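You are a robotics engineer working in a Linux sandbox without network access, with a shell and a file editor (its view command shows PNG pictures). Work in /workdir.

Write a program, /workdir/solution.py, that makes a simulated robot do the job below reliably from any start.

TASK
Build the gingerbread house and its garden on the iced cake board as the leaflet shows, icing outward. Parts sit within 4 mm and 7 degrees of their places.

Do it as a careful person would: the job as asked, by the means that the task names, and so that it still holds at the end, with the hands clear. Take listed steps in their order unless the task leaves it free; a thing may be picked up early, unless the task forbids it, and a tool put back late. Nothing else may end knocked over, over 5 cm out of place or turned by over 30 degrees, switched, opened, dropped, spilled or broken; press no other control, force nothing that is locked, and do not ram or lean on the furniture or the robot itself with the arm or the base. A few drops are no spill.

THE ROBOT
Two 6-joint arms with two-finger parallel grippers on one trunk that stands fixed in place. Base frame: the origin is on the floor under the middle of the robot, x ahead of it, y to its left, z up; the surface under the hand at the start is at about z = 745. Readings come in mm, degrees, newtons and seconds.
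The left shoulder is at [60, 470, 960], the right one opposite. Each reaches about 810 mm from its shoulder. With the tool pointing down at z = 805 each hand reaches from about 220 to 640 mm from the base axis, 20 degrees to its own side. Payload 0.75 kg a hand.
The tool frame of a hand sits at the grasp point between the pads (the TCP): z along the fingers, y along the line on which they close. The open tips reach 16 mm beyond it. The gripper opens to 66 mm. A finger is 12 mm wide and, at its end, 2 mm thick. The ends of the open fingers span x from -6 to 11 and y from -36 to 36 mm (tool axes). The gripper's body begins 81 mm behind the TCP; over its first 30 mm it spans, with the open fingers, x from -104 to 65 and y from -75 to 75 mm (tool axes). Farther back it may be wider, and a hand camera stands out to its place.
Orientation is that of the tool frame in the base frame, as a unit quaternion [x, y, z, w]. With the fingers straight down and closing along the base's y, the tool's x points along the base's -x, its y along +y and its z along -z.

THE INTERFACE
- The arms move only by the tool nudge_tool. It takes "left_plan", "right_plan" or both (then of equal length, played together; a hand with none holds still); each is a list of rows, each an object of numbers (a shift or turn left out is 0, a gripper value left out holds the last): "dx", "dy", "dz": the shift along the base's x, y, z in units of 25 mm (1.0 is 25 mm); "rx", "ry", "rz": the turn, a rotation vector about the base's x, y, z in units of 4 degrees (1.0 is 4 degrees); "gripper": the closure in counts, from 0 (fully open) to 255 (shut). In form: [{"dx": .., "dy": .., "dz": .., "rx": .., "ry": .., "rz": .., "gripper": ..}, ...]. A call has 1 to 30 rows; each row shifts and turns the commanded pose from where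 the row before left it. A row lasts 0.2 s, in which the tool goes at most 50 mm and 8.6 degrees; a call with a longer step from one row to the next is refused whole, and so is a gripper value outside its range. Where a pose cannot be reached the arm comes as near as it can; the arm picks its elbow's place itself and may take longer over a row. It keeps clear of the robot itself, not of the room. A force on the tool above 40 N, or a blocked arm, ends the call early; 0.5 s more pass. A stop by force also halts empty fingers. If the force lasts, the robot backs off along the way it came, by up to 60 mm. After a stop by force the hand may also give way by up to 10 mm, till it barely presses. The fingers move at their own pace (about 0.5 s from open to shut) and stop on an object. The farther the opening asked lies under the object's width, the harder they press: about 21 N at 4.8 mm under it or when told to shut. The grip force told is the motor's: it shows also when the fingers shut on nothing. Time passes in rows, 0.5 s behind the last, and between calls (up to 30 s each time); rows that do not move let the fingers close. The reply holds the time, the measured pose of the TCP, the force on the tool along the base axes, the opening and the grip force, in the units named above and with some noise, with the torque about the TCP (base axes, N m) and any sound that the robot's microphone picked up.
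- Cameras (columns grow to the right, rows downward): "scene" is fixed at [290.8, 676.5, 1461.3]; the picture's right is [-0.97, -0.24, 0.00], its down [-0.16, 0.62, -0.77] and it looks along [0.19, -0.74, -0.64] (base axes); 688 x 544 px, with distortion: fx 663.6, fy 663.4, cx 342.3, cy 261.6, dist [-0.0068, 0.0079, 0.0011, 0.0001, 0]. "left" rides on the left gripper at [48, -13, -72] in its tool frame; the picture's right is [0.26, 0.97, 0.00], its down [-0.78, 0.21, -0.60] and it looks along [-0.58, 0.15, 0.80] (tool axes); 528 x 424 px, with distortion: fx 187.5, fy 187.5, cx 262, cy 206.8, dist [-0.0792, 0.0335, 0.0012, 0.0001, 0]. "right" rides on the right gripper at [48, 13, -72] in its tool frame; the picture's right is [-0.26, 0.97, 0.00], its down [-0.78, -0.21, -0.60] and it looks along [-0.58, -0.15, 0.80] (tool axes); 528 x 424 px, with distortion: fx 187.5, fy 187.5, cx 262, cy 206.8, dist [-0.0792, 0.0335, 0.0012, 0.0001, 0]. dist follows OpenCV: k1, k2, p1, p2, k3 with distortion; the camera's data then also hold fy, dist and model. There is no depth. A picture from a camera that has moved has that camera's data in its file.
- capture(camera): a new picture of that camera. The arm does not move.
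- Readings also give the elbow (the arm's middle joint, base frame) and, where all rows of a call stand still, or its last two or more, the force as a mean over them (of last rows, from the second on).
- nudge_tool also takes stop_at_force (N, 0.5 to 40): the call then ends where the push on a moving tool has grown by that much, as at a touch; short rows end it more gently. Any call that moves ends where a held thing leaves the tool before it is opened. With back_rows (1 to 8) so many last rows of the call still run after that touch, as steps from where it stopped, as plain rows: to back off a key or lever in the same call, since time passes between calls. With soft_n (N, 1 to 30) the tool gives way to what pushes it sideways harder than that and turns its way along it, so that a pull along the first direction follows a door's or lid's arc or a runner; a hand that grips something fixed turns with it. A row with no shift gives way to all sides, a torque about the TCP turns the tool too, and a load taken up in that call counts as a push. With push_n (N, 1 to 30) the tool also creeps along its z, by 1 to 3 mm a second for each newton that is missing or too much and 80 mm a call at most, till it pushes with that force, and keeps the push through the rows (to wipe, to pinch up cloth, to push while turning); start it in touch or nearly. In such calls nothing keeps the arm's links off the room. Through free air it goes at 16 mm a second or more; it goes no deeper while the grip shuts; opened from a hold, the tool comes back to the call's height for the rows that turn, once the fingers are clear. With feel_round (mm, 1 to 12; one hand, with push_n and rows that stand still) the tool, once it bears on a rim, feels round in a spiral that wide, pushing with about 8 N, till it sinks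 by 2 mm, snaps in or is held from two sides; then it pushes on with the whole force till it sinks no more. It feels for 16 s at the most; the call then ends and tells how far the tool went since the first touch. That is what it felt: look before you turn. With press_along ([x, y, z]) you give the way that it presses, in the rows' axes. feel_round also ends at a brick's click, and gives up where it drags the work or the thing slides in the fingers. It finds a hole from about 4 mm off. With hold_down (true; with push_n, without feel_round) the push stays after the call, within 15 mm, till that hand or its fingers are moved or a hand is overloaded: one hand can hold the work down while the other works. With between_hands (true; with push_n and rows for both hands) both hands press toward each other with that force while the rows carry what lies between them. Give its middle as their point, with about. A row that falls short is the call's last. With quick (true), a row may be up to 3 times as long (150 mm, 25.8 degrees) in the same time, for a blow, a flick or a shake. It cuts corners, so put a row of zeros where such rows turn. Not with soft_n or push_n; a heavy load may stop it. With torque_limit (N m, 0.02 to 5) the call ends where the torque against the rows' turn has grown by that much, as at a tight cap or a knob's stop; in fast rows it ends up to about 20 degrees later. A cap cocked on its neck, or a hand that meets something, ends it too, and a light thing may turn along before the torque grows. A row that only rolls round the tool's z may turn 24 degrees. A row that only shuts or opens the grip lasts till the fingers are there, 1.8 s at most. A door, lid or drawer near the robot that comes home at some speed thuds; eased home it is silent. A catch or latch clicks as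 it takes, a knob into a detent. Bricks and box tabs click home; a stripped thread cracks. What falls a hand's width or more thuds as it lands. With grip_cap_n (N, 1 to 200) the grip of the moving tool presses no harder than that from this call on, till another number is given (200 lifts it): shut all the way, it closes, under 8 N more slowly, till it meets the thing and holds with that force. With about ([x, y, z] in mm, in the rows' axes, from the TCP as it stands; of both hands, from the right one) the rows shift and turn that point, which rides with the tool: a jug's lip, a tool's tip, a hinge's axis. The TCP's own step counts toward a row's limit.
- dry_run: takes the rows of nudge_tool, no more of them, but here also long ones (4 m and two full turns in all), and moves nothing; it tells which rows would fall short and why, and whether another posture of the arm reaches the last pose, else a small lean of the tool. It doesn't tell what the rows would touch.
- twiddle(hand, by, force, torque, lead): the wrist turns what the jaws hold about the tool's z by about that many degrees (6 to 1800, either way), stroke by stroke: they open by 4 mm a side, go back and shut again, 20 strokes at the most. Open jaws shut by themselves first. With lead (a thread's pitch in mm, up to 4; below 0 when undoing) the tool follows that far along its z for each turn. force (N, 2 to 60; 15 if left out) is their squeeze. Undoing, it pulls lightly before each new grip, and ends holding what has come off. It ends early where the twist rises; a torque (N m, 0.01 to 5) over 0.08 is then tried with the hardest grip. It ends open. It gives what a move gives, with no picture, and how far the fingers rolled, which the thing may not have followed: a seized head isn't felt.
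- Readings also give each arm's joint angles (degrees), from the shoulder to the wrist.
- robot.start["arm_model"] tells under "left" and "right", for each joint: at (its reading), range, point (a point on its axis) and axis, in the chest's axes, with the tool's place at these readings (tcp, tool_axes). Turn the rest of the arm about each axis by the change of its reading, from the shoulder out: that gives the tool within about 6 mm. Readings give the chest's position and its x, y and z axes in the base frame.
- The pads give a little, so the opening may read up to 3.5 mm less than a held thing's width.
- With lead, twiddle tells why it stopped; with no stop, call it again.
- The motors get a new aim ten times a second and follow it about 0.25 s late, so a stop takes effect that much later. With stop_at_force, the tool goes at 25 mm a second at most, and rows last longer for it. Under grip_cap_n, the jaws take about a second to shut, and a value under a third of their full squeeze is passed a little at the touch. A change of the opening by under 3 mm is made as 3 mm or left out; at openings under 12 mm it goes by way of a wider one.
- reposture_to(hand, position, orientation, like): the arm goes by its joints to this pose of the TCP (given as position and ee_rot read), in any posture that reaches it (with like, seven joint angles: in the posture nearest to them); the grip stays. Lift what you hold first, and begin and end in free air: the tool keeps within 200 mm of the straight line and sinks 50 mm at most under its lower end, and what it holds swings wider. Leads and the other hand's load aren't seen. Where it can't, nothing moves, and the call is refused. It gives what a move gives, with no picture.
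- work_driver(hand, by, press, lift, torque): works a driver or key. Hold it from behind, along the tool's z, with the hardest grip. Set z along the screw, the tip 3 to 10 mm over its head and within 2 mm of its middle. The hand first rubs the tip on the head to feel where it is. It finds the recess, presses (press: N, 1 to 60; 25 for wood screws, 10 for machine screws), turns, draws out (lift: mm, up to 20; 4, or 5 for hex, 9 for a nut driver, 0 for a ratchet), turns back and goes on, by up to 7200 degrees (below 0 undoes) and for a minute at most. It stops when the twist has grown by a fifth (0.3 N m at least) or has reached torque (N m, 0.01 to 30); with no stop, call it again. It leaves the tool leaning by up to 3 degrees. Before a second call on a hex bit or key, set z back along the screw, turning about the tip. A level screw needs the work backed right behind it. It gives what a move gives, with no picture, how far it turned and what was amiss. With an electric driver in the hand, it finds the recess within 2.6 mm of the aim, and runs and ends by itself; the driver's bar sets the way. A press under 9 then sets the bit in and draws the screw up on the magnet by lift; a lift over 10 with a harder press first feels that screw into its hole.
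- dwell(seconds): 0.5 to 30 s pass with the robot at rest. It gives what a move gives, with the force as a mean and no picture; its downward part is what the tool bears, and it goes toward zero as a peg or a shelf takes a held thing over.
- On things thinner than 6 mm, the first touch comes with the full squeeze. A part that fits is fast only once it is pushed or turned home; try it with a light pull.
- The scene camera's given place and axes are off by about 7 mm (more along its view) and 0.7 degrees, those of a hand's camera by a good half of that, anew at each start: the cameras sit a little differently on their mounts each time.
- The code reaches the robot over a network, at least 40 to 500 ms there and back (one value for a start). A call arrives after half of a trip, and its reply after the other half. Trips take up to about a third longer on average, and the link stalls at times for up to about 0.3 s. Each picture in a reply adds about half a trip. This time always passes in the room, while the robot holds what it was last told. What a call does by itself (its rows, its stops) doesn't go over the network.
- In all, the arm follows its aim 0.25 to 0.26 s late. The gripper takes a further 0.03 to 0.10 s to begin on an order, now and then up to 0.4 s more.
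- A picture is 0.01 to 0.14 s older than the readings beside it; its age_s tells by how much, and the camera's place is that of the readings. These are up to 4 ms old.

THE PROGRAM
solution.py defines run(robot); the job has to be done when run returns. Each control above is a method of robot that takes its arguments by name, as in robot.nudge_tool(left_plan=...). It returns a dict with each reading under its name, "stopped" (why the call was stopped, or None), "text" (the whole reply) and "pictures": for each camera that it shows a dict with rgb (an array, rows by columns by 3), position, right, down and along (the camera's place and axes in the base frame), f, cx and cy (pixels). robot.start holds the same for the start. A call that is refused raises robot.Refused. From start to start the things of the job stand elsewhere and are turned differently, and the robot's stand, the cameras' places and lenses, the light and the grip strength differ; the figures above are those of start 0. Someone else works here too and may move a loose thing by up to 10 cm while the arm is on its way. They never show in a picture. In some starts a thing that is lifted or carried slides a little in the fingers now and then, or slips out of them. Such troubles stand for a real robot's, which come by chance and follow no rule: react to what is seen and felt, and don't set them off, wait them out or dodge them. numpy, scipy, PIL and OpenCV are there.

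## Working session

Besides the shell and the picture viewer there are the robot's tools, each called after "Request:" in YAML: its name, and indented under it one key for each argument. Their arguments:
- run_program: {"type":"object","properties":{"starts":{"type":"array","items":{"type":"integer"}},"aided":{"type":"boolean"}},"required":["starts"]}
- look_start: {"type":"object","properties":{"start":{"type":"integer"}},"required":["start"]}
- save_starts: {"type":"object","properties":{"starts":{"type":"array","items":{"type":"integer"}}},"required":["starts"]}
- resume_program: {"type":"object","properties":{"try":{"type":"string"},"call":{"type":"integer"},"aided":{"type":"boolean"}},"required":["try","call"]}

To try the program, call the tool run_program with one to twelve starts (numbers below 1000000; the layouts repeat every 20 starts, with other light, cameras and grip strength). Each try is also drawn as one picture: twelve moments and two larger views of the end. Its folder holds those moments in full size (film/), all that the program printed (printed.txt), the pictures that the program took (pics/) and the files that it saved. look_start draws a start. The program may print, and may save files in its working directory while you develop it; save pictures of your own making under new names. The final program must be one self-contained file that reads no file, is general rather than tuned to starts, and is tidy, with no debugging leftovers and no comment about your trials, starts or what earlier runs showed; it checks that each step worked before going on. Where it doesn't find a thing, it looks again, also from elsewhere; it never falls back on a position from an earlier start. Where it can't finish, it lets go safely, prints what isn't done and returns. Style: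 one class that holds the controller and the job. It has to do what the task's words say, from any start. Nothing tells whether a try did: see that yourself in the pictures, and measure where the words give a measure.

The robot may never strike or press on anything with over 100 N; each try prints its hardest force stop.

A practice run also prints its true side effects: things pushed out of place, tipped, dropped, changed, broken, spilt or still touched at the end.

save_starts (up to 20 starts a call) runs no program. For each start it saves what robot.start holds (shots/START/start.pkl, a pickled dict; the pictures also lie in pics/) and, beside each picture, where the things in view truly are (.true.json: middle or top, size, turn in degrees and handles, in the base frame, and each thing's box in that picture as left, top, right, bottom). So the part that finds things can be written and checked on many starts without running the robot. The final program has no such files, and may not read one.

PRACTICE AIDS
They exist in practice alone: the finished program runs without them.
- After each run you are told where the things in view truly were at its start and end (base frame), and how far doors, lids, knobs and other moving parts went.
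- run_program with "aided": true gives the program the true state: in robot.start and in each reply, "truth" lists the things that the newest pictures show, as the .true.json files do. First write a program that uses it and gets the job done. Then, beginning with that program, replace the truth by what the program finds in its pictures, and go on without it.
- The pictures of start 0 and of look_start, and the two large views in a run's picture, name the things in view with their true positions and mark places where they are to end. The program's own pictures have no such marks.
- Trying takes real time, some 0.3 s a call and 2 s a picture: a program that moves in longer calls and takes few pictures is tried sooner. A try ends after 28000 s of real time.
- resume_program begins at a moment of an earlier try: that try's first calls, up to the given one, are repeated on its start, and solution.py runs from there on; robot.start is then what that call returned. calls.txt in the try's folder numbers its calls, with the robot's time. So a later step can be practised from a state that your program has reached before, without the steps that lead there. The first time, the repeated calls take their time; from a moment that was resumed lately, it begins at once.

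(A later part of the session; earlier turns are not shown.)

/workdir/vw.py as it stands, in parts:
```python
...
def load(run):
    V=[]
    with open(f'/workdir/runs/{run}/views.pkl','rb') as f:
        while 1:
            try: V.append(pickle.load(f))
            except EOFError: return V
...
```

```bash
cd /workdir && grep -n "def " src/g_robot.py && awk '/def slips/,/def overlook/' src/g_robot.py | head -120 && awk '/^def votes/,/^def stripe_shift/' src/d_fit.py
```

```text
7:def read_angles(hand, reply):
26:def friction_band(arm, q):
34:def tool_jacobian(hand, q):
40:def yielding(arm, point, force):
46:def joint_scatter(arm):
52:def learn_band(arm, miss, sense):
62:def gauge(tool, points, way=Z):
68:def fine_step(arm, T, W):
80:    def __init__(self, robot):
105:    def add_body(self, name, form, colour, parent=None, T=np.eye(4)):
111:    def parts(self, name):
116:    def other(self, arm):
119:    def command(self, arm, control, **arguments):
133:    def take_aim(self, arm, aim):
141:    def rest(self, arm):
147:    def send(self, arm, aims, gap=None, **more):
164:    def set_gap(self, arm, gap, force=GRIP):
169:    def inch(self, arm, T, W=None, free=True, give=0):
184:    def glide(self, arm, T, pace=10.0, W=None, free=True):
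192:    def settle(self, arm, T, W, within, free=True):
199:    def travel(self, arm, goal, gap=None, make_way=True):
224:    def retire(self, arm):
232:    def solids(self, without=()):
236:    def scene(self):
240:    def obstacles(self, arm):
244:    def picture(self, arm=None):
256:    def freedom(self, body):
263:    def examine(self, view, bodies):
290:    def slips(self, part):
302:    def follow(self, views, part):
326:    def follow_stripes(self, views, stick):
337:    def look(self, arm, bodies):
340:    def watch(self, arm, bodies, other, points, keep_off=(), good=0.6, anew=False):
342:        def left_at(q):
369:    def overlook(self, points, weight):
389:    def unknown(self):
398:    def family(self, body):
401:    def lose(self, body):
412:    def level(self, places):
421:    def try_pose(self, view, body, parent, T):
434:    def candidates(self, view, body, reach):
449:    def seek(self, view, body, enough, reach):
472:    def hunt(self, bodies):
474:        def near(places, reach):
497:    def find_missing(self):
    def slips(self, part):
        """The poses that a part in hand may have taken, each with its share of the part's freedom, its handicap,
        and the share of votes for a likelier pose that makes it needless to try."""
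        arm, slips = self.holder(part), [(part.T, 0, 0, 1), (part.T, 0.15, 0.04, 0.8), (part.T, 0.4, 0.13, 0.8), (part.T, 1, 0.13, 0.8)]
        if arm:
            down = unit(world(arm.tool)[2, :3] * [-1, 0, -1])
            slips += [(arm.taken, 0.15, 0.06, 0.9)] * bool(np.abs(offset(part.T, arm.taken) / six(2.5, 3)).max() > 1)
            slips += [(shifted(part.T, down * slide), 0.3, 0.13, 0.8) for slide in (5, 10, 16, 23) if slide < part.form.radius / 2.5]
            slips += [(pose(PINCH, rot(Y * side * turn * DEG)) @ shifted(part.T, down * slide - PINCH), 0.5, 0.16, 0.65)
                      for turn in (15, 30, 45, 62) for side in (-1, 1) for slide in (0, 14)[:1 + bool(part.form.slabs)] if part.form.radius > 25]
        return slips

    def follow(self, views, part):
        """Fits a part that is being handled to several views at once. As it may have slid or turned, it is also sought farther
        round, and taken to be there if that fits clearly better. Tells whether it was found, or None if too little of it shows."""
        kept, arm, best = snapshot(self.belief), self.holder(part), None
        wide = self.freedom(part) if arm else six(4, 4)
        for T, share, handicap, enough in self.slips(part):
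            if best is None or best.good < enough * best.cast:
                restore(self.belief, kept)
                part.T = T
                loosen(self.belief, part, wide * share)
                groups = (careful_fit if share > 0.35 else fit)(self.belief, views, [part], self.scene)
                good, cast = votes(groups, arm and arm.camera)
                merit = (good + 6) / (cast + 20) - handicap
                if best is None or merit > best.merit:
                    best = Record(merit=merit, good=good, cast=cast, groups=groups, belief=snapshot(self.belief))
        if best.good <= max(0.5 * best.cast, 2.5):
            restore(self.belief, kept)
            return None if best.cast < 10 else False
        restore(self.belief, best.belief)
        if part.form is LOLLIPOP:
            share, sought = stem_share(best.groups, 1)
            return None if sought < 8 else bool(share > 0.45)
        return self.follow_stripes(views, part) if part.form is STICK else True

    def follow_stripes(self, views, stick):
        """Corrects the stick along its axis if the edge of a stripe was taken for its end; None if no view shows its ends."""
        for view in views:
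            view.T = world(view.frame)
        shifts = [shift for view in views if (shift := stripe_shift(view, world(stick), self.scene())) is not None]
        if shifts and abs(np.mean(shifts)) > 2.5:
            stick.T = stick.T @ pose(Z * np.mean(shifts))
            loosen(self.belief, stick, six([0, 0, 1.5], 0))
            fit(self.belief, views, [stick], self.scene, (3, 2.5))
        return bool(shifts) or None

    def look(self, arm, bodies):
        return self.examine(self.picture(arm), bodies)

    def watch(self, arm, bodies, other, points, keep_off=(), good=0.6, anew=False):
        """Takes an arm to where its camera tells best how the first body's points lie against another frame; keeps it off some solids."""
        def left_at(q):
            kept, before = snapshot(self.belief), arm.q
            set_angles(self.belief, arm, q)
            loosen(self.belief, part, self.freedom(part) * 0.25 * bool(self.holder(part)))
            left = foreseen_doubt(self.belief, arm.lens, bodies, self.scene(), part, other, points)
            arm.q = before
            restore(self.belief, kept)
            return left

        part, things = bodies[0], crowd(self.obstacles(arm).solids + list(keep_off))
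        target = apply(world(part), np.mean(points, 0))
        choices = [(left_at(arm.q) / good + 10 * anew, arm.q)] if slack(carried_solids(arm, arm.q), things, 20) >= 20 else []
        if not choices or choices[0][0] > 1:
            sides = [unit(world(arm.camera)[:3, 3] - target) * anew]
            places = viewpoints(arm, target, self.rng, max(130, 80 + part.form.radius * bool(part.kind)))
            for q, cost, side in itertools.islice((place for place in places if max(sides @ place[2]) < 0.95), 160):
                if slack(carried_solids(arm, q), things, 28) >= 28:
                    choices.append((left_at(q) / good + 0.05 * cost, q))
                    sides.append(side)
                if len(choices) > 18:
                    break
        if not choices:
            raise Setback(f"no place for the {arm.hand} camera")
        q = min(choices, key=lambda choice: choice[0])[1]
        if q is not arm.q:
            self.travel(arm, q, make_way=False)

    def overlook(self, points, weight):
def votes(groups, own):
    """The votes for a part's pose, and all votes. Each view has a limited say on each colour: a small one if it is from the
    camera on the part's own hand, which sees it edge-on, and a large one on a lollipop's stem."""
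    total = np.zeros(2)
    for edges in groups:
        for colour in np.unique(edges.colours):
            good = edges.good[(edges.colours == colour) & (edges.good | ~edges.dark)]
            say = (0.3 if edges.view.frame is own else 1) * (3 if edges.body.form is LOLLIPOP and colour == "white" else 1)
            total += np.array([good.sum(), len(good)]) * say * 25 / max(len(good), 25)
    return total


def stripe_shift(view, T, scene):
```

```bash
cd /workdir && cp -r src old/src_019
```

```text
(no output)
```

Request:
run_program:
  starts: [43,47,49,52,53,55,57,58,22,26,45,44]
  aided: true

```text
start 43: the program ran to its end; ended at 1473 s after 1109 calls; force stops 0; side effects: none; picture: runs/019_start43/film.png
truly, at the start (base frame, mm): iced cake board middle [488.0, -112.0, 756.0], turned -90.0 degrees; gingerbread wall middle [303.0, 237.0, 782.0], turned -98.0 degrees; door gable middle [405.0, 222.0, 817.0], turned -98.0 degrees; gingerbread roof panel middle [508.0, 207.0, 803.0], turned -98.0 degrees; gingerbread wall middle [354.0, 230.0, 782.0], turned -98.0 degrees; window gable middle [457.0, 215.0, 817.0], turned -98.0 degrees; gingerbread roof panel middle [560.0, 200.0, 803.0], turned -98.0 degrees; green tree cookie middle [397.0, -371.0, 788.0], turned -84.0 degrees; white tree cookie middle [497.0, -361.0, 796.0], turned -84.0 degrees; green tree cookie middle [447.0, -366.0, 788.0], turned -84.0 degrees; white tree cookie middle [546.0, -356.0, 796.0], turned -84.0 degrees; peppermint stick middle [514.0, -445.0, 768.0], turned -90.0 degrees; lollipop middle [692.0, -272.0, 753.0], turned 169.0 degrees; lollipop middle [393.0, -575.0, 753.0], turned 11.0 degrees; red gumdrop middle [308.0, -324.0, 756.0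], turned -87.0 degrees; yellow gumdrop middle [298.0, -439.0, 756.0], turned -49.0 degrees
truly, at the end (base frame, mm): iced cake board middle [489.0, -112.0, 756.0], turned -90.0 degrees; gingerbread wall middle [522.0, -66.0, 788.0], turned -180.0 degrees; door gable middle [477.0, -111.0, 823.0], turned -91.0 degrees; gingerbread roof panel middle [523.0, -73.0, 853.0], turned 180.0 degrees; gingerbread wall middle [520.0, -158.0, 788.0], turned 0.0 degrees; window gable middle [566.0, -112.0, 823.0], turned 89.0 degrees; gingerbread roof panel middle [520.0, -150.0, 853.0], turned 0.0 degrees; green tree cookie middle [470.0, 3.0, 794.0], turned -90.0 degrees; white tree cookie middle [470.0, -226.0, 802.0], turned 1.0 degrees; green tree cookie middle [469.0, -227.0, 794.0], turned -90.0 degrees; white tree cookie middle [471.0, 4.0, 802.0], turned -179.0 degrees; peppermint stick middle [521.0, -112.0, 893.0], turned 90.0 degrees; lollipop middle [440.0, -152.0, 780.0], turned 82.0 degrees; lollipop middle [441.0, -71.0, 780.0], turned 85.0 degrees; red gumdrop middle [406.0, -41.0, 770.0], turned 31.0 degrees; yellow gumdrop middle [405.0, -111.0, 770.0], turned 84.0 degrees
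The house and its garden are b | placed 16 setbacks 0 calls 1109 cpu 228

start 47: the program ran to its end; ended at 1430 s after 1151 calls; force stops 0; side effects: none; picture: runs/019_start47/film.png
truly, at the start (base frame, mm): iced cake board middle [502.0, -19.0, 756.0], turned -30.0 degrees; gingerbread wall middle [343.0, 244.0, 782.0], turned -85.0 degrees; door gable middle [447.0, 253.0, 817.0], turned -85.0 degrees; gingerbread roof panel middle [550.0, 262.0, 803.0], turned -85.0 degrees; gingerbread wall middle [395.0, 249.0, 782.0], turned -85.0 degrees; window gable middle [499.0, 257.0, 817.0], turned -85.0 degrees; gingerbread roof panel middle [602.0, 266.0, 803.0], turned -85.0 degrees; green tree cookie middle [423.0, -314.0, 788.0], turned -64.0 degrees; white tree cookie middle [513.0, -270.0, 796.0], turned -64.0 degrees; green tree cookie middle [468.0, -292.0, 788.0], turned -64.0 degrees; white tree cookie middle [558.0, -248.0, 796.0], turned -64.0 degrees; peppermint stick middle [564.0, -395.0, 768.0], turned -90.0 degrees; lollipop middle [655.0, -249.0, 753.0], turned 115.0 degrees; lollipop middle [623.0, -561.0, 753.0], turned -164.0 degrees; red gumdrop middle [393.0, -513.0, 756.0], turned -53.0 degrees; yellow gumdrop middle [305.0, -351.0, 756.0], turned -56.0 degrees
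truly, at the end (base frame, mm): iced cake board middle [389.0, -23.0, 756.0], turned -30.0 degrees; gingerbread wall middle [446.0, -18.0, 788.0], turned 60.0 degrees; door gable middle [384.0, -34.0, 823.0], turned -30.0 degrees; gingerbread roof panel middle [373.0, 24.0, 852.0], turned -120.0 degrees; gingerbread wall middle [366.0, 28.0, 788.0], turned -120.0 degrees; window gable middle [428.0, 43.0, 823.0], turned 150.0 degrees; gingerbread roof panel middle [440.0, -14.0, 853.0], turned 60.0 degrees; green tree cookie middle [479.0, -98.0, 794.0], turned 150.0 degrees; white tree cookie middle [479.0, -97.0, 802.0], turned -120.0 degrees; green tree cookie middle [280.0, 17.0, 794.0], turned -30.0 degrees; white tree cookie middle [280.0, 18.0, 802.0], turned -120.0 degrees; peppermint stick middle [407.0, 6.0, 893.0], turned 150.0 degrees; lollipop middle [400.0, -82.0, 780.0], turned -160.0 degrees; lollipop middle [330.0, -43.0, 780.0], turned -159.0 degrees; red gumdrop middle [286.0, -60.0, 770.0], turned 121.0 degrees; yellow gumdrop middle [348.0, -95.0, 770.0], turned 138.0 degrees
The house and its garden are b | placed 16 setbacks 3 calls 1151 cpu 258

start 49: the program ran to its end; ended at 1534 s after 1145 calls; force stops 0; side effects: none; picture: runs/019_start49/film.png
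truly, at the start (base frame, mm): iced cake board middle [431.0, -3.0, 756.0], turned 2.0 degrees; gingerbread wall middle [339.0, 282.0, 782.0], turned -95.0 degrees; door gable middle [443.0, 273.0, 817.0], turned -95.0 degrees; gingerbread roof panel middle [546.0, 263.0, 803.0], turned -95.0 degrees; gingerbread wall middle [391.0, 278.0, 782.0], turned -95.0 degrees; window gable middle [494.0, 268.0, 817.0], turned -95.0 degrees; gingerbread roof panel middle [598.0, 258.0, 803.0], turned -95.0 degrees; green tree cookie middle [447.0, -259.0, 788.0], turned -95.0 degrees; white tree cookie middle [547.0, -268.0, 796.0], turned -95.0 degrees; green tree cookie middle [497.0, -263.0, 788.0], turned -95.0 degrees; white tree cookie middle [597.0, -272.0, 796.0], turned -95.0 degrees; peppermint stick middle [486.0, -351.0, 768.0], turned -91.0 degrees; lollipop middle [551.0, -175.0, 753.0], turned -134.0 degrees; lollipop middle [337.0, -477.0, 753.0], turned -152.0 degrees; red gumdrop middle [409.0, -164.0, 756.0], turned 53.0 degrees; yellow gumdrop middle [300.0, -279.0, 756.0], turned -28.0 degrees
truly, at the end (base frame, mm): iced cake board middle [365.0, -67.0, 756.0], turned 1.0 degrees; gingerbread wall middle [318.0, -36.0, 788.0], turned -89.0 degrees; door gable middle [365.0, -79.0, 823.0], turned 1.0 degrees; gingerbread roof panel middle [325.0, -37.0, 853.0], turned -89.0 degrees; gingerbread wall middle [410.0, -35.0, 788.0], turned 91.0 degrees; window gable middle [364.0, 8.0, 823.0], turned -179.0 degrees; gingerbread roof panel middle [403.0, -34.0, 853.0], turned 91.0 degrees; green tree cookie middle [481.0, -84.0, 794.0], turned 2.0 degrees; white tree cookie middle [250.0, -90.0, 802.0], turned 91.0 degrees; green tree cookie middle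 [250.0, -90.0, 794.0], turned -179.0 degrees; white tree cookie middle [482.0, -85.0, 802.0], turned -88.0 degrees; peppermint stick middle [364.0, -36.0, 893.0], turned 1.0 degrees; lollipop middle [409.0, -115.0, 780.0], turned 161.0 degrees; lollipop middle [324.0, -116.0, 780.0], turned -149.0 degrees; red gumdrop middle [297.0, -152.0, 770.0], turned -103.0 degrees; yellow gumdrop middle [367.0, -150.0, 770.0], turned 169.0 degrees
The house and its garden are b | placed 16 setbacks 3 calls 1145 cpu 264

start 52: the program ran to its end; ended at 1758 s after 1166 calls; force stops 0; side effects: none; picture: runs/019_start52/film.png
truly, at the start (base frame, mm): iced cake board middle [444.0, -25.0, 756.0], turned 104.0 degrees; gingerbread wall middle [360.0, 260.0, 782.0], turned -93.0 degrees; door gable middle [464.0, 255.0, 817.0], turned -93.0 degrees; gingerbread roof panel middle [568.0, 250.0, 803.0], turned -93.0 degrees; gingerbread wall middle [412.0, 258.0, 782.0], turned -93.0 degrees; window gable middle [516.0, 253.0, 817.0], turned -93.0 degrees; gingerbread roof panel middle [620.0, 248.0, 803.0], turned -93.0 degrees; green tree cookie middle [366.0, -267.0, 788.0], turned -102.0 degrees; white tree cookie middle [463.0, -289.0, 796.0], turned -102.0 degrees; green tree cookie middle [415.0, -278.0, 788.0], turned -102.0 degrees; white tree cookie middle [512.0, -300.0, 796.0], turned -102.0 degrees; peppermint stick middle [521.0, -396.0, 768.0], turned -89.0 degrees; lollipop middle [597.0, -319.0, 753.0], turned 108.0 degrees; lollipop middle [339.0, -515.0, 753.0], turned 80.0 degrees; red gumdrop middle [529.0, -514.0, 756.0], turned 2.0 degrees; yellow gumdrop middle [303.0, -337.0, 756.0], turned -137.0 degrees
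truly, at the end (base frame, mm): iced cake board middle [357.0, -56.0, 756.0], turned 103.0 degrees; gingerbread wall middle [315.0, -18.0, 788.0], turned -167.0 degrees; door gable middle [369.0, -52.0, 823.0], turned 103.0 degrees; gingerbread roof panel middle [335.0, -100.0, 853.0], turned 14.0 degrees; gingerbread wall middle [336.0, -107.0, 788.0], turned 13.0 degrees; window gable middle [283.0, -73.0, 823.0], turned -77.0 degrees; gingerbread roof panel middle [317.0, -25.0, 853.0], turned -166.0 degrees; green tree cookie middle [350.0, 61.0, 794.0], turned -77.0 degrees; white tree cookie middle [403.0, -162.0, 802.0], turned 14.0 degrees; green tree cookie middle [403.0, -162.0, 794.0], turned 103.0 degrees; white tree cookie middle [350.0, 62.0, 802.0], turned 13.0 degrees; peppermint stick middle [328.0, -62.0, 893.0], turned 104.0 degrees; lollipop middle [413.0, -83.0, 780.0], turned -140.0 degrees; lollipop middle [395.0, -8.0, 780.0], turned -59.0 degrees; red gumdrop middle [455.0, -104.0, 770.0], turned -18.0 degrees; yellow gumdrop middle [439.0, -36.0, 770.0], turned 170.0 degrees
The house and its garden are b | placed 16 setbacks 2 calls 1166 cpu 282

start 53: the program ran to its end; ended at 1786 s after 1234 calls; force stops 0; side effects: none; picture: runs/019_start53/film.png
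truly, at the start (base frame, mm): iced cake board middle [429.0, -84.0, 756.0], turned 169.0 degrees; gingerbread wall middle [337.0, 194.0, 782.0], turned -83.0 degrees; door gable middle [440.0, 207.0, 817.0], turned -83.0 degrees; gingerbread roof panel middle [544.0, 219.0, 803.0], turned -83.0 degrees; gingerbread wall middle [389.0, 201.0, 782.0], turned -83.0 degrees; window gable middle [492.0, 213.0, 817.0], turned -83.0 degrees; gingerbread roof panel middle [595.0, 226.0, 803.0], turned -83.0 degrees; green tree cookie middle [449.0, -334.0, 788.0], turned -70.0 degrees; white tree cookie middle [544.0, -300.0, 796.0], turned -70.0 degrees; green tree cookie middle [497.0, -317.0, 788.0], turned -70.0 degrees; white tree cookie middle [591.0, -283.0, 796.0], turned -70.0 degrees; peppermint stick middle [508.0, -430.0, 768.0], turned -83.0 degrees; lollipop middle [360.0, -255.0, 753.0], turned 94.0 degrees; lollipop middle [610.0, -567.0, 753.0], turned 12.0 degrees; red gumdrop middle [620.0, -463.0, 756.0], turned 151.0 degrees; yellow gumdrop middle [289.0, -515.0, 756.0], turned -127.0 degrees
truly, at the end (base frame, mm): iced cake board middle [364.0, -84.0, 756.0], turned 169.0 degrees; gingerbread wall middle [403.0, -124.0, 788.0], turned 78.0 degrees; door gable middle [367.0, -72.0, 823.0], turned 169.0 degrees; gingerbread roof panel middle [396.0, -123.0, 853.0], turned 78.0 degrees; gingerbread wall middle [313.0, -107.0, 788.0], turned -102.0 degrees; window gable middle [349.0, -158.0, 823.0], turned -10.0 degrees; gingerbread roof panel middle [320.0, -107.0, 853.0], turned -102.0 degrees; green tree cookie middle [481.0, -87.0, 794.0], turned -11.0 degrees; white tree cookie middle [481.0, -86.0, 802.0], turned -102.0 degrees; green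 tree cookie middle [256.0, -43.0, 794.0], turned 169.0 degrees; white tree cookie middle [255.0, -43.0, 802.0], turned -100.0 degrees; peppermint stick middle [358.0, -116.0, 893.0], turned 168.0 degrees; lollipop middle [334.0, -28.0, 780.0], turned -109.0 degrees; lollipop middle [413.0, -45.0, 780.0], turned 3.0 degrees; red gumdrop middle [450.0, -16.0, 770.0], turned -4.0 degrees; yellow gumdrop middle [380.0, -3.0, 770.0], turned -8.0 degrees
The house and its garden are b | placed 16 setbacks 3 calls 1234 cpu 285

start 55: the program ran to its end; ended at 1679 s after 1266 calls; force stops 0; side effects: none; picture: runs/019_start55/film.png
truly, at the start (base frame, mm): iced cake board middle [531.0, -94.0, 756.0], turned 90.0 degrees; gingerbread wall middle [304.0, 254.0, 782.0], turned -110.0 degrees; door gable middle [402.0, 218.0, 817.0], turned -110.0 degrees; gingerbread roof panel middle [500.0, 182.0, 803.0], turned -110.0 degrees; gingerbread wall middle [353.0, 236.0, 782.0], turned -110.0 degrees; window gable middle [451.0, 200.0, 817.0], turned -110.0 degrees; gingerbread roof panel middle [548.0, 163.0, 803.0], turned -110.0 degrees; green tree cookie middle [423.0, -322.0, 788.0], turned -87.0 degrees; white tree cookie middle [523.0, -317.0, 796.0], turned -87.0 degrees; green tree cookie middle [473.0, -319.0, 788.0], turned -87.0 degrees; white tree cookie middle [573.0, -314.0, 796.0], turned -87.0 degrees; peppermint stick middle [514.0, -395.0, 768.0], turned -90.0 degrees; lollipop middle [324.0, -174.0, 753.0], turned 78.0 degrees; lollipop middle [473.0, -526.0, 753.0], turned -68.0 degrees; red gumdrop middle [633.0, -283.0, 756.0], turned 63.0 degrees; yellow gumdrop middle [279.0, -124.0, 756.0], turned 48.0 degrees
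truly, at the end (base frame, mm): iced cake board middle [360.0, -91.0, 756.0], turned 91.0 degrees; gingerbread wall middle [330.0, -138.0, 788.0], turned 1.0 degrees; door gable middle [373.0, -90.0, 823.0], turned 91.0 degrees; gingerbread roof panel middle [328.0, -130.0, 853.0], turned 1.0 degrees; gingerbread wall middle [327.0, -45.0, 788.0], turned -179.0 degrees; window gable middle [285.0, -92.0, 823.0], turned -89.0 degrees; gingerbread roof panel middle [327.0, -53.0, 853.0], turned -179.0 degrees; green tree cookie middle [378.0, 25.0, 794.0], turned -89.0 degrees; white tree cookie middle [378.0, 25.0, 802.0], turned -179.0 degrees; green tree cookie middle [384.0, -205.0, 794.0], turned 91.0 degrees; white tree cookie middle [384.0, -205.0, 802.0], turned -178.0 degrees; peppermint stick middle [328.0, -91.0, 893.0], turned 91.0 degrees; lollipop middle [408.0, -128.0, 780.0], turned -152.0 degrees; lollipop middle [407.0, -50.0, 780.0], turned -133.0 degrees; red gumdrop middle [447.0, -158.0, 770.0], turned -123.0 degrees; yellow gumdrop middle [444.0, -89.0, 770.0], turned 145.0 degrees
The house and its garden are b | placed 16 setbacks 4 calls 1252 cpu 291

start 57: the program ran to its end; ended at 1295 s after 895 calls; force stops 0; side effects: none; picture: runs/019_start57/film.png
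truly, at the start (base frame, mm): iced cake board middle [484.0, 46.0, 756.0], turned -122.0 degrees; gingerbread wall middle [456.0, 386.0, 782.0], turned -103.0 degrees; door gable middle [558.0, 364.0, 817.0], turned -103.0 degrees; gingerbread roof panel middle [659.0, 341.0, 803.0], turned -103.0 degrees; gingerbread wall middle [507.0, 375.0, 782.0], turned -103.0 degrees; window gable middle [609.0, 352.0, 817.0], turned -103.0 degrees; gingerbread roof panel middle [710.0, 329.0, 803.0], turned -103.0 degrees; green tree cookie middle [460.0, -210.0, 788.0], turned -86.0 degrees; white tree cookie middle [560.0, -203.0, 796.0], turned -86.0 degrees; green tree cookie middle [510.0, -207.0, 788.0], turned -86.0 degrees; white tree cookie middle [610.0, -200.0, 796.0], turned -86.0 degrees; peppermint stick middle [553.0, -303.0, 768.0], turned -86.0 degrees; lollipop middle [696.0, -324.0, 753.0], turned -80.0 degrees; lollipop middle [325.0, -194.0, 753.0], turned -99.0 degrees; red gumdrop middle [365.0, -419.0, 756.0], turned 10.0 degrees; yellow gumdrop middle [414.0, -183.0, 756.0], turned -21.0 degrees
truly, at the end (base frame, mm): iced cake board middle [481.0, 74.0, 756.0], turned -122.0 degrees; gingerbread wall middle [482.0, 18.0, 788.0], turned -32.0 degrees; door gable middle [470.0, 80.0, 823.0], turned -122.0 degrees; gingerbread roof panel middle [526.0, 90.0, 853.0], turned 148.0 degrees; window gable middle [544.0, 33.0, 823.0], turned 58.0 degrees; gingerbread roof panel middle [486.0, 24.0, 852.0], turned -32.0 degrees; green tree cookie middle [460.0, -210.0, 788.0], turned -86.0 degrees; white tree cookie middle [560.0, -203.0, 796.0], turned -86.0 degrees; green tree cookie middle [510.0, -207.0, 788.0], turned -86.0 degrees; white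 tree cookie middle [610.0, -200.0, 796.0], turned -86.0 degrees; peppermint stick middle [321.0, 172.0, 751.0], turned -63.0 degrees; lollipop middle [696.0, -324.0, 753.0], turned -80.0 degrees; lollipop middle [335.0, -147.0, 753.0], turned -143.0 degrees; red gumdrop middle [328.0, -64.0, 756.0], turned 39.0 degrees; yellow gumdrop middle [340.0, 126.0, 756.0], turned 94.0 degrees; green gumdrop middle [665.0, -185.0, 756.0], turned -84.0 degrees
Not in place: green tree, gree | placed 6 setbacks 18 calls 891 cpu 213

start 58: the program ran to its end; ended at 1594 s after 1213 calls; force stops 0; side effects: none; picture: runs/019_start58/film.png
truly, at the start (base frame, mm): iced cake board middle [510.0, -134.0, 756.0], turned -88.0 degrees; gingerbread wall middle [365.0, 194.0, 782.0], turned -102.0 degrees; door gable middle [467.0, 173.0, 817.0], turned -102.0 degrees; gingerbread roof panel middle [568.0, 151.0, 803.0], turned -102.0 degrees; gingerbread wall middle [416.0, 183.0, 782.0], turned -102.0 degrees; window gable middle [517.0, 162.0, 817.0], turned -102.0 degrees; gingerbread roof panel middle [619.0, 141.0, 803.0], turned -102.0 degrees; green tree cookie middle [437.0, -363.0, 788.0], turned -91.0 degrees; white tree cookie middle [537.0, -365.0, 796.0], turned -91.0 degrees; green tree cookie middle [487.0, -364.0, 788.0], turned -91.0 degrees; white tree cookie middle [587.0, -366.0, 796.0], turned -91.0 degrees; peppermint stick middle [560.0, -448.0, 768.0], turned -88.0 degrees; lollipop middle [673.0, -283.0, 753.0], turned -49.0 degrees; lollipop middle [657.0, -175.0, 753.0], turned 12.0 degrees; red gumdrop middle [588.0, -573.0, 756.0], turned 73.0 degrees; yellow gumdrop middle [318.0, -367.0, 756.0], turned -64.0 degrees
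truly, at the end (base frame, mm): iced cake board middle [512.0, -132.0, 756.0], turned -88.0 degrees; gingerbread wall middle [542.0, -85.0, 788.0], turned -178.0 degrees; door gable middle [500.0, -132.0, 823.0], turned -88.0 degrees; gingerbread roof panel middle [544.0, -92.0, 853.0], turned -178.0 degrees; gingerbread wall middle [546.0, -177.0, 788.0], turned 2.0 degrees; window gable middle [588.0, -129.0, 823.0], turned 92.0 degrees; gingerbread roof panel middle [546.0, -169.0, 853.0], turned 2.0 degrees; green tree cookie middle [489.0, -18.0, 794.0], turned 92.0 degrees; white tree cookie middle [490.0, -18.0, 802.0], turned 1.0 degrees; green tree cookie middle [497.0, -247.0, 794.0], turned -88.0 degrees; white tree cookie middle [497.0, -247.0, 802.0], turned -178.0 degrees; peppermint stick middle [546.0, -130.0, 893.0], turned -88.0 degrees; lollipop middle [468.0, -173.0, 780.0], turned 102.0 degrees; lollipop middle [465.0, -94.0, 780.0], turned 107.0 degrees; red gumdrop middle [427.0, -65.0, 770.0], turned -167.0 degrees; yellow gumdrop middle [428.0, -135.0, 770.0], turned 9.0 degrees
The house and its garden are b | placed 16 setbacks 0 calls 1213 cpu 231

start 22: the program ran to its end; ended at 2153 s after 1286 calls; force stops 0; side effects: none; picture: runs/019_start22/film.png
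truly, at the start (base frame, mm): iced cake board middle [513.0, -58.0, 756.0], turned -99.0 degrees; gingerbread wall middle [430.0, 278.0, 782.0], turned -97.0 degrees; door gable middle [533.0, 265.0, 817.0], turned -97.0 degrees; gingerbread roof panel middle [637.0, 252.0, 803.0], turned -97.0 degrees; gingerbread wall middle [482.0, 271.0, 782.0], turned -97.0 degrees; window gable middle [585.0, 258.0, 817.0], turned -97.0 degrees; gingerbread roof panel middle [688.0, 246.0, 803.0], turned -97.0 degrees; green tree cookie middle [361.0, -292.0, 788.0], turned -89.0 degrees; white tree cookie middle [461.0, -290.0, 796.0], turned -89.0 degrees; green tree cookie middle [411.0, -291.0, 788.0], turned -89.0 degrees; white tree cookie middle [511.0, -289.0, 796.0], turned -89.0 degrees; peppermint stick middle [540.0, -382.0, 768.0], turned -79.0 degrees; lollipop middle [317.0, -386.0, 753.0], turned 14.0 degrees; lollipop middle [642.0, -272.0, 753.0], turned -6.0 degrees; red gumdrop middle [313.0, -229.0, 756.0], turned -178.0 degrees; yellow gumdrop middle [582.0, -533.0, 756.0], turned 73.0 degrees
truly, at the end (base frame, mm): iced cake board middle [513.0, -57.0, 756.0], turned -99.0 degrees; gingerbread wall middle [552.0, -16.0, 788.0], turned 170.0 degrees; door gable middle [501.0, -54.0, 823.0], turned -100.0 degrees; gingerbread roof panel middle [551.0, -23.0, 853.0], turned 170.0 degrees; gingerbread wall middle [537.0, -107.0, 788.0], turned -10.0 degrees; window gable middle [588.0, -69.0, 823.0], turned 81.0 degrees; gingerbread roof panel middle [539.0, -99.0, 853.0], turned -10.0 degrees; green tree cookie middle [511.0, 60.0, 794.0], turned 81.0 degrees; white tree cookie middle [511.0, 60.0, 802.0], turned -7.0 degrees; green tree cookie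 middle [476.0, -167.0, 794.0], turned -99.0 degrees; white tree cookie middle [476.0, -167.0, 802.0], turned 171.0 degrees; peppermint stick middle [545.0, -61.0, 893.0], turned -100.0 degrees; lollipop middle [462.0, -90.0, 780.0], turned 72.0 degrees; lollipop middle [475.0, -9.0, 780.0], turned 88.0 degrees; red gumdrop middle [442.0, 26.0, 770.0], turned -16.0 degrees; yellow gumdrop middle [431.0, -44.0, 770.0], turned -32.0 degrees
The house and its garden are b | placed 16 setbacks 2 calls 1286 cpu 252

start 26: the program ran to its end; ended at 1744 s after 1221 calls; force stops 0; side effects: none; picture: runs/019_start26/film.png
truly, at the start (base frame, mm): iced cake board middle [434.0, -19.0, 756.0], turned 8.0 degrees; gingerbread wall middle [302.0, 209.0, 782.0], turned -71.0 degrees; door gable middle [400.0, 242.0, 817.0], turned -71.0 degrees; gingerbread roof panel middle [499.0, 276.0, 803.0], turned -71.0 degrees; gingerbread wall middle [351.0, 225.0, 782.0], turned -71.0 degrees; window gable middle [450.0, 259.0, 817.0], turned -71.0 degrees; gingerbread roof panel middle [548.0, 293.0, 803.0], turned -71.0 degrees; green tree cookie middle [420.0, -263.0, 788.0], turned -94.0 degrees; white tree cookie middle [520.0, -270.0, 796.0], turned -94.0 degrees; green tree cookie middle [470.0, -266.0, 788.0], turned -94.0 degrees; white tree cookie middle [570.0, -273.0, 796.0], turned -94.0 degrees; peppermint stick middle [513.0, -351.0, 768.0], turned -86.0 degrees; lollipop middle [715.0, -187.0, 753.0], turned -1.0 degrees; lollipop middle [324.0, -257.0, 753.0], turned -23.0 degrees; red gumdrop middle [316.0, -478.0, 756.0], turned -154.0 degrees; yellow gumdrop middle [327.0, -189.0, 756.0], turned 21.0 degrees
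truly, at the end (base frame, mm): iced cake board middle [376.0, -112.0, 756.0], turned 8.0 degrees; gingerbread wall middle [327.0, -88.0, 788.0], turned -82.0 degrees; door gable middle [378.0, -124.0, 823.0], turned 8.0 degrees; gingerbread roof panel middle [334.0, -88.0, 853.0], turned -82.0 degrees; gingerbread wall middle [418.0, -74.0, 788.0], turned 98.0 degrees; window gable middle [366.0, -37.0, 823.0], turned -172.0 degrees; gingerbread roof panel middle [410.0, -74.0, 853.0], turned 98.0 degrees; green tree cookie middle [493.0, -115.0, 794.0], turned 9.0 degrees; white tree cookie middle [266.0, -148.0, 802.0], turned -82.0 degrees; green tree cookie middle [266.0, -148.0, 794.0], turned -172.0 degrees; white tree cookie middle [494.0, -115.0, 802.0], turned -81.0 degrees; peppermint stick middle [372.0, -82.0, 893.0], turned -172.0 degrees; lollipop middle [423.0, -154.0, 780.0], turned 176.0 degrees; lollipop middle [345.0, -163.0, 780.0], turned -169.0 degrees; yellow gumdrop middle [389.0, -195.0, 770.0], turned -54.0 degrees; green gumdrop middle [459.0, -185.0, 770.0], turned -29.0 degrees
The house and its garden are b | placed 16 setbacks 3 calls 1221 cpu 284

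start 45: the program ran to its end; ended at 2164 s after 1412 calls; force stops 0; side effects: none; picture: runs/019_start45/film.png
truly, at the start (base frame, mm): iced cake board middle [452.0, 87.0, 756.0], turned -167.0 degrees; gingerbread wall middle [338.0, 312.0, 782.0], turned -84.0 degrees; door gable middle [442.0, 322.0, 817.0], turned -84.0 degrees; gingerbread roof panel middle [545.0, 332.0, 803.0], turned -84.0 degrees; gingerbread wall middle [390.0, 317.0, 782.0], turned -84.0 degrees; window gable middle [493.0, 327.0, 817.0], turned -84.0 degrees; gingerbread roof panel middle [597.0, 337.0, 803.0], turned -84.0 degrees; green tree cookie middle [448.0, -212.0, 788.0], turned -68.0 degrees; white tree cookie middle [541.0, -175.0, 796.0], turned -68.0 degrees; green tree cookie middle [495.0, -193.0, 788.0], turned -68.0 degrees; white tree cookie middle [588.0, -157.0, 796.0], turned -68.0 degrees; peppermint stick middle [457.0, -315.0, 768.0], turned -85.0 degrees; lollipop middle [725.0, -302.0, 753.0], turned -52.0 degrees; lollipop middle [300.0, -113.0, 753.0], turned 41.0 degrees; red gumdrop middle [518.0, -486.0, 756.0], turned 142.0 degrees; yellow gumdrop middle [426.0, -237.0, 756.0], turned 127.0 degrees
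truly, at the end (base frame, mm): iced cake board middle [410.0, 93.0, 756.0], turned -166.0 degrees; gingerbread wall middle [462.0, 73.0, 788.0], turned 104.0 degrees; door gable middle [407.0, 104.0, 823.0], turned -165.0 degrees; gingerbread roof panel middle [456.0, 71.0, 853.0], turned 104.0 degrees; gingerbread wall middle [373.0, 50.0, 788.0], turned -76.0 degrees; window gable middle [429.0, 19.0, 823.0], turned 14.0 degrees; gingerbread roof panel middle [380.0, 52.0, 853.0], turned -76.0 degrees; green tree cookie middle [517.0, 140.0, 794.0], turned -167.0 degrees; white tree cookie middle [517.0, 139.0, 802.0], turned -77.0 degrees; green tree cookie middle [294.0, 84.0, 794.0], turned 14.0 degrees; white tree cookie middle [294.0, 85.0, 802.0], turned -76.0 degrees; peppermint stick middle [418.0, 64.0, 893.0], turned -166.0 degrees; lollipop middle [359.0, 129.0, 780.0], turned -24.0 degrees; lollipop middle [437.0, 149.0, 780.0], turned 0.0 degrees; red gumdrop middle [458.0, 191.0, 770.0], turned 112.0 degrees; yellow gumdrop middle [390.0, 174.0, 770.0], turned -38.0 degrees
The house and its garden are b | placed 16 setbacks 1 calls 1412 cpu 273

start 44: the program ran to its end; ended at 1446 s after 1104 calls; force stops 0; side effects: none; picture: runs/019_start44/film.png
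truly, at the start (base frame, mm): iced cake board middle [448.0, 34.0, 756.0], turned 86.0 degrees; gingerbread wall middle [317.0, 299.0, 782.0], turned -94.0 degrees; door gable middle [420.0, 292.0, 817.0], turned -94.0 degrees; gingerbread roof panel middle [524.0, 285.0, 803.0], turned -94.0 degrees; gingerbread wall middle [368.0, 296.0, 782.0], turned -94.0 degrees; window gable middle [472.0, 289.0, 817.0], turned -94.0 degrees; gingerbread roof panel middle [576.0, 282.0, 803.0], turned -94.0 degrees; green tree cookie middle [455.0, -252.0, 788.0], turned -84.0 degrees; white tree cookie middle [554.0, -242.0, 796.0], turned -84.0 degrees; green tree cookie middle [504.0, -247.0, 788.0], turned -84.0 degrees; white tree cookie middle [604.0, -237.0, 796.0], turned -84.0 degrees; peppermint stick middle [612.0, -370.0, 768.0], turned -105.0 degrees; lollipop middle [317.0, -506.0, 753.0], turned -118.0 degrees; lollipop middle [338.0, -298.0, 753.0], turned 114.0 degrees; red gumdrop middle [275.0, -362.0, 756.0], turned 147.0 degrees; yellow gumdrop middle [448.0, -167.0, 756.0], turned -85.0 degrees
truly, at the end (base frame, mm): iced cake board middle [307.0, -64.0, 756.0], turned 86.0 degrees; door gable middle [320.0, -65.0, 823.0], turned 86.0 degrees; gingerbread roof panel middle [273.0, -101.0, 853.0], turned -4.0 degrees; gingerbread wall middle [273.0, -108.0, 788.0], turned -4.0 degrees; window gable middle [232.0, -59.0, 823.0], turned -94.0 degrees; gingerbread roof panel middle [279.0, -24.0, 853.0], turned 176.0 degrees; green tree cookie middle [336.0, 50.0, 794.0], turned -94.0 degrees; white tree cookie middle [337.0, 50.0, 802.0], turned -4.0 degrees; green tree cookie middle [319.0, -180.0, 794.0], turned -94.0 degrees; white tree cookie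 middle [319.0, -179.0, 802.0], turned -4.0 degrees; peppermint stick middle [277.0, -62.0, 893.0], turned -94.0 degrees; lollipop middle [360.0, -29.0, 780.0], turned -131.0 degrees; lollipop middle [352.0, -107.0, 780.0], turned -135.0 degrees; red gumdrop middle [386.0, -139.0, 770.0], turned 9.0 degrees; yellow gumdrop middle [392.0, -69.0, 770.0], turned -100.0 degrees; green gumdrop middle [397.0, 1.0, 770.0], turned -35.0 degrees
The house and its garden are b | placed 16 setbacks 0 calls 1104 cpu 258
```

```bash
cd /workdir; python ev.py 019 2>&1 | cut -c1-260; for s in 43 47 49 52 53 55 57 58 22 26 45 44; do echo "== $s"; grep -E "SETBACK|PRINT The|STOPPED|TEXT" runs/019_start$s/log.txt | cut -c1-130 | head -24; done
```

```text
start22 waw:0.7 waw:0.7 doa:1.1 wia:0.6 ror:1.0 ror:1.2 stt:1.1 grt:0.5 grt:0.9 wht:0.5 wht:0.9 loi:3.3[-1.  3.  0.] loi:2.9[1. 3. 0.] red:1.3 yed:1.0 grd:-
start26 waw:1.7 waw:1.0 doa:0.5 wia:1.0 ror:2.4[ 0. -2. -0.] ror:1.0 stt:1.8 grt:1.2 grt:0.9 wht:1.2 wht:1.6 loi:2.9[2. 2. 0.] loi:0.8 red:1.6 yed:1.3 grd:2.0
start43 waw:1.0 waw:1.0 doa:1.2 wia:0.6 ror:2.1 ror:1.1 stt:0.3 grt:1.0 grt:0.3 wht:2.3[-1.  2.  0.] wht:1.4 loi:1.0 loi:1.0 red:1.4 yed:1.0 grd:-
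start44 waw:1.2 waw:0.8 doa:0.6 wia:1.4 ror:1.0 ror:1.4 stt:2.0 grt:0.3 grt:1.3 wht:1.2 wht:2.2 loi:0.4 loi:2.8[-1. -2.  0.] red:0.7 yed:1.5 grd:-
start45 waw:0.5 waw:0.9 doa:1.2 wia:0.6 ror:0.9 ror:0.7 stt:2.1 grt:0.5 grt:0.8 wht:1.3 wht:0.7 loi:0.4 loi:1.1 red:0.6 yed:0.6 grd:-
start47 waw:0.9 waw:1.2 doa:1.3 wia:0.8 ror:1.8 ror:1.7 stt:2.4[1. 2. 0.] grt:0.7 grt:0.5 wht:1.1 wht:1.0 loi:1.6 loi:2.6[-1.  2.  0.] red:0.9 yed:1.3 grd:0.5
start49 waw:0.6 waw:1.0 doa:0.6 wia:1.6 ror:1.6 ror:0.4 stt:1.1 grt:1.1 grt:1.2 wht:1.1 wht:1.7 loi:1.9 loi:3.3[ 3. -1.  0.] red:0.6 yed:1.1 grd:1.7
start52 waw:1.1 waw:0.7 doa:1.2 wia:0.7 ror:0.9 ror:0.7 stt:2.5[ 1. -2.  0.] grt:1.7 grt:0.8 wht:1.7 wht:1.6 loi:1.2 loi:1.8 red:1.4 yed:1.1 grd:-
start53 waw:0.4 waw:0.5 doa:0.7 wia:1.2 ror:0.4 ror:1.1 stt:0.7 grt:0.8 grt:1.3 wht:0.5 wht:0.7 loi:0.8 loi:1.3 red:1.7 yed:1.5 grd:-
start55 waw:1.3 waw:0.7 doa:1.0 wia:1.6 ror:0.7 ror:0.4 stt:0.6 grt:2.1 grt:0.7 wht:2.1 wht:0.7 loi:2.3[2. 1. 0.] loi:0.5 red:2.4[ 1. -2. -0.] yed:0.6 grd:-
start57 waw:- waw:1.8 doa:0.8 wia:2.0 ror:2.6[ 1. -2. -0.] ror:2.1 stt:- grt:- grt:- wht:- wht:- loi:- loi:- red:- yed:- grd:-
start58 waw:0.5 waw:0.5 doa:0.7 wia:0.6 ror:1.4 ror:0.8 stt:2.2[-1.  2.  0.] grt:1.1 grt:1.2 wht:2.0 wht:1.2 loi:2.4[0. 2. 0.] loi:2.7[-1.  3.  0.] red:1.4 yed:0.2 grd:-
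== 43
1473.1 PRINT The house and its garden are built.
== 47
 475.7   SETBACK0 no free way for the left arm
 588.5   SETBACK1 no free way for the left arm
1184.7  SETBACK2 the yellow gumdrop is not where it was
1430.3 PRINT The house and its garden are built.
== 49
 363.6 SETBACK0 the wall has slid in the fingers
 394.9  SETBACK1 the wall has slid in the fingers
 675.9   SETBACK2 no free way for the left arm
1534.0 PRINT The house and its garden are built.
== 52
1147.1  SETBACK0 the white tree is not where it was
1492.0  SETBACK1 the red gumdrop is not where it was
1758.0 PRINT The house and its garden are built.
== 53
 544.1   SETBACK0 no free way for the left arm
 894.8  SETBACK1 the stick does not sit in its place
1771.9  PRINT The roof may have shifted.
1786.4 PRINT The house and its garden are built.
== 55
 717.6   SETBACK0 no free way for the right arm
1073.4    SETBACK1 no free way for the left arm
1143.5   SETBACK2 no place for the left camera
1564.2  SETBACK3 the green gumdrop is not where it was
1678.6 PRINT The house and its garden are built.
== 57
 424.7  SETBACK0 the left arm does not reach
 425.7 SETBACK1 the left arm does not reach
 940.1 SETBACK2 the roof has slid in the fingers
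 978.4  SETBACK3 the roof has slid in the fingers
1258.0   SETBACK4 no free way for the left arm
1258.0   SETBACK5 no free way for the left arm
1258.0   SETBACK6 no free way for the left arm
1258.0   SETBACK7 no free way for the left arm
1258.0   SETBACK8 no free way for the left arm
1258.0   SETBACK9 no free way for the left arm
1258.0   SETBACK10 no free way for the left arm
1258.0   SETBACK11 no free way for the left arm
1258.0   SETBACK12 no free way for the left arm
1258.0   SETBACK13 no free way for the left arm
1258.0   SETBACK14 no free way for the left arm
1258.0   SETBACK15 no free way for the left arm
1258.0   SETBACK16 no free way for the left arm
1258.0   SETBACK17 no free way for the left arm
== 58
1593.9 PRINT The house and its garden are built.
== 22
1632.0  SETBACK0 the lollipop is not seen in the fingers
1709.7  SETBACK1 the lollipop is not where it was
2152.7 PRINT The house and its garden are built.
== 26
1244.0  SETBACK0 the lollipop has slid in the fingers
1285.5  SETBACK1 the lollipop is not seen in the fingers
1289.1 SETBACK2 the lollipop has slid in the fingers
1744.0 PRINT The house and its garden are built.
== 45
1891.4  SETBACK0 the yellow gumdrop is not where it was
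2164.3 PRINT The house and its garden are built.
== 44
1445.8 PRINT The house and its garden are built.
```

```bash
cd /workdir && cat ev.py; cat lg.sh; python - <<'E'
import pickle,glob
for d in sorted(glob.glob('runs/019_start*')):
    f=open(d+'/views.pkl','rb'); L=[]
    while True:
        try: v=pickle.load(f); L.append(v['truth'])
        except EOFError: break
    last={}
    t=L[-1]
    print(d[-2:],[(x['name'][:4],x.get('tilt')) for x in t if x.get('tilt')])
print([x for x in t if 'lolli' in x['name']][0])
E
```

```text
"ev.py RUN: true end errors of the parts (aided runs)"
from vw import *
import re
NAMES={'wall':'wall','door gable':'door','window gable':'window','roof':'roof','stick':'stick','green tree':'green tree','white tree':'white tree','lollipop':'lollipop','red gumdrop':'red gum','yellow gumdrop':'yellow gum','green gumdrop':'green gum'}
def errors(truth):
    B=[x for x in truth if x['name']=='iced cake board'][-1]; yaw=B['yaw']; B=flat(*B['centre'][:2],yaw*DEG,758.7); out=[]
    for name,places in STEPS:
        f=KINDS[name].form; m=f.box.mean(0) if name not in('lollipop',) else np.array([0,0,-20.])
        for p in places:
            c=apply(B@p,m); t=[x for x in truth if NAMES[name] in x['name'] and np.linalg.norm(x['centre']-c)<25]
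            out.append((name,B[:3,:3].T@(t[-1]['centre']-c),t[-1]) if t else (name,None,None))
    return out
if __name__=='__main__':
  for run in sorted(glob.glob(f'runs/{sys.argv[1]}_start*'),key=lambda s:int(re.search(r'start(\d+)',s)[1])):
    V=load(run[5:]); truth=sum([d['truth'] or [] for d in V[-3:]],[])
    print(run[9:],' '.join('%s:%s'%(n[:2]+n[-4],'-' if e is None else '%.1f'%np.linalg.norm(e)+(str(e.round()) if np.linalg.norm(e)>2.2 else '')) for n,e,t in errors(truth)))
#!/bin/bash
# lg.sh run t0 t1 [v]: compact log between sim times; v = with views
awk -v a=$2 -v b=$3 '$1+0>=a && $1+0<=b' /workdir/runs/$1/log.txt | grep -v "retire\|TEXT stops" | { if [ -z "$4" ]; then grep -v " V[0-9]\|travel"; else cat; fi; } | cut -c1-170 | sed 's/^ *[0-9.]* *//; s/inch \(.\) \[[^]]*\]/i\1/; s/inch h /h/; s/ F \[[^]]*\]//; s/  */ /g; s/\[ /[/g; s/ gap [0-9.]*$//; s/SIGHT/S/; s/^\(#[0-9]* watch [a-z]*\).*/\1/; s/^glide /g/' | awk '/^(i[lr]|g[lr] |h-?[0-9]|V[0-9])/{sub(/miss /,""); printf "%s; ", $0; n=1; next} {if(n)print ""; n=0; print}'
22 [('ging', 45), ('wind', 1), ('ging', 45), ('pepp', 90), ('loll', 6), ('loll', 5)]
26 [('ging', 45), ('ging', 45), ('pepp', 90), ('loll', 6)]
43 [('ging', 45), ('ging', 45), ('pepp', 90)]
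44 [('ging', 45), ('ging', 45), ('pepp', 90), ('loll', 6)]
45 [('ging', 45), ('ging', 45), ('pepp', 90)]
47 [('ging', 45), ('ging', 45), ('pepp', 90), ('loll', 6)]
49 [('ging', 45), ('ging', 45), ('pepp', 90), ('loll', 6), ('loll', 4)]
52 [('ging', 45), ('ging', 45), ('pepp', 90), ('loll', 6)]
53 [('ging', 45), ('ging', 45), ('pepp', 90), ('loll', 3)]
55 [('ging', 45), ('ging', 45), ('pepp', 90), ('loll', 4)]
57 [('ging', 45), ('ging', 45), ('pepp', 92), ('loll', 79), ('loll', 80)]
58 [('ging', 45), ('ging', 45), ('whit', 1), ('pepp', 90), ('loll', 6), ('loll', 6)]
{'name': 'lollipop', 'centre': [468.0, -173.0, 780.0], 'size': [23.0, 23.0, 64.0], 'yaw': 102.0, 'tilt': 6, 'foot_top_z': [747.0, 813.0]}
```

```bash
cd /workdir && grep -vE "^ *[0-9.]+ +(V[0-9]+|inch|glide|gap|FOLLOW|SIGHT)" runs/019_start57/log.txt | awk '$1>900' | cut -c1-170 | head -90
```

```text
 907.8 #625 plan roof [-73.9  32.   59.1]
 907.8 PLAN l@[ 6.  0. 70.] tilt 16 depth 40 l@[ 6.  0. 70.] tilt 47 depth 40 cost 1.9 
 907.8 #625 pick roof left
 907.8  #625 travel left  16 True
 940.1 SETBACK2 the roof has slid in the fingers
 940.1 PRINT Setback: the roof has slid in the fingers.
 940.1 #649 plan roof [-73.9  32.   59.1]
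 940.1 PLAN held l@[ 5. -1. 79.] tilt 48 depth 40 cost 0.9 
 940.1 #649 put roof left
 940.1  #649 travel left 
 940.1   #649 retire right
 940.1    #649 travel right 
 959.8  #657 watch right [roof,board,wall] board  [?,?,?]
 959.8   #657 travel right 
 967.2  #661 watch right [roof,board,wall] board  [?,?,?]
 967.2   #661 travel right 
 978.4  SETBACK3 the roof has slid in the fingers
 978.4 PRINT Setback: the roof has slid in the fingers.
 981.9 #669 plan roof [-73.9  32.   59.1]
 981.9 PLAN held l@[ 6.  0. 70.] tilt 47 depth 40 cost 0.9 
 981.9 #669 put roof left
 981.9  #669 travel left 
 987.4  #673 watch right [roof,board,wall] board  [?,?,?]
 987.4   #673 travel right 
 996.5  #678 watch right [roof,board,wall] board  [?,?,?]
 996.5   #678 travel right 
1021.7 #706 plan roof [73.9 32.  59.1]
1021.7 PLAN l@[-0.  0. 61.] tilt 5 depth 46 r@[-4.  0. 25.] tilt 171 depth 33 l@[-57.   0.  56.] tilt 66 depth 21 cost 8.4 
1021.7 #706 pick roof left
1021.7  #706 travel left  16 True
1052.5 #730 hand_over roof right
1052.5  #730 travel left 
1061.2  #734 travel right  16 False
1088.0 #760 hand_over roof left
1088.0  #760 travel right 
1103.6  #765 travel left  16 False
1127.5 #790 put roof left
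1127.5  #790 travel left 
1146.7  #797 watch right [roof,board,wall] board  [?,?,?]
1167.6 #825 plan stick [  0.  32. 134.]
1167.6 (plan took 4.7s cpu)
1167.6 PLAN r@[ 0.  1. 27.] tilt 6 depth 14 l@[-1. -1. -1.] tilt 14 depth 14 cost 2.8 
1167.6 #825 pick stick right
1167.6  #825 travel right  21 True
1205.5 #846 hand_over stick left
1205.5  #846 travel right 
1225.6  #851 travel left  21 False
1250.1 #873 put stick left
1250.1  #873 travel left 
1250.1   #873 retire right
1250.1    #873 travel right 
1258.0   SETBACK4 no free way for the left arm
1258.0 PRINT Setback: no free way for the left arm.
1258.0 #874 plan stick [  0.  32. 134.]
1258.0 PLAN held l@[-1. -1. -2.] tilt 14 depth 14 cost 0.2 
1258.0 #874 put stick left
1258.0  #874 travel left 
1258.0   #874 retire right
1258.0   SETBACK5 no free way for the left arm
1258.0 PRINT Setback: no free way for the left arm.
1258.0 #874 plan stick [  0.  32. 134.]
1258.0 PLAN held l@[-1. -1. -2.] tilt 14 depth 14 cost 0.2 
1258.0 #874 put stick left
1258.0  #874 travel left 
1258.0   #874 retire right
1258.0   SETBACK6 no free way for the left arm
1258.0 PRINT Setback: no free way for the left arm.
1258.0 #874 plan stick [  0.  32. 134.]
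1258.0 PLAN held l@[-1. -1. -2.] tilt 14 depth 14 cost 0.2 
1258.0 #874 put stick left
1258.0  #874 travel left 
1258.0   #874 retire right
1258.0   SETBACK7 no free way for the left arm
1258.0 PRINT Setback: no free way for the left arm.
1258.0 #874 plan stick [  0.  32. 134.]
1258.0 PLAN held l@[-1. -1. -2.] tilt 14 depth 14 cost 0.2 
1258.0 #874 put stick left
1258.0  #874 travel left 
1258.0   #874 retire right
1258.0   SETBACK8 no free way for the left arm
1258.0 PRINT Setback: no free way for the left arm.
1258.0 #874 plan stick [  0.  32. 134.]
1258.0 PLAN held l@[-1. -1. -2.] tilt 14 depth 14 cost 0.2 
1258.0 #874 put stick left
1258.0  #874 travel left 
1258.0   #874 retire right
1258.0   SETBACK9 no free way for the left arm
1258.0 PRINT Setback: no free way for the left arm.
1258.0 #874 plan stick [  0.  32. 134.]
1258.0 PLAN held l@[-1. -1. -2.] tilt 14 depth 14 cost 0.2 
```

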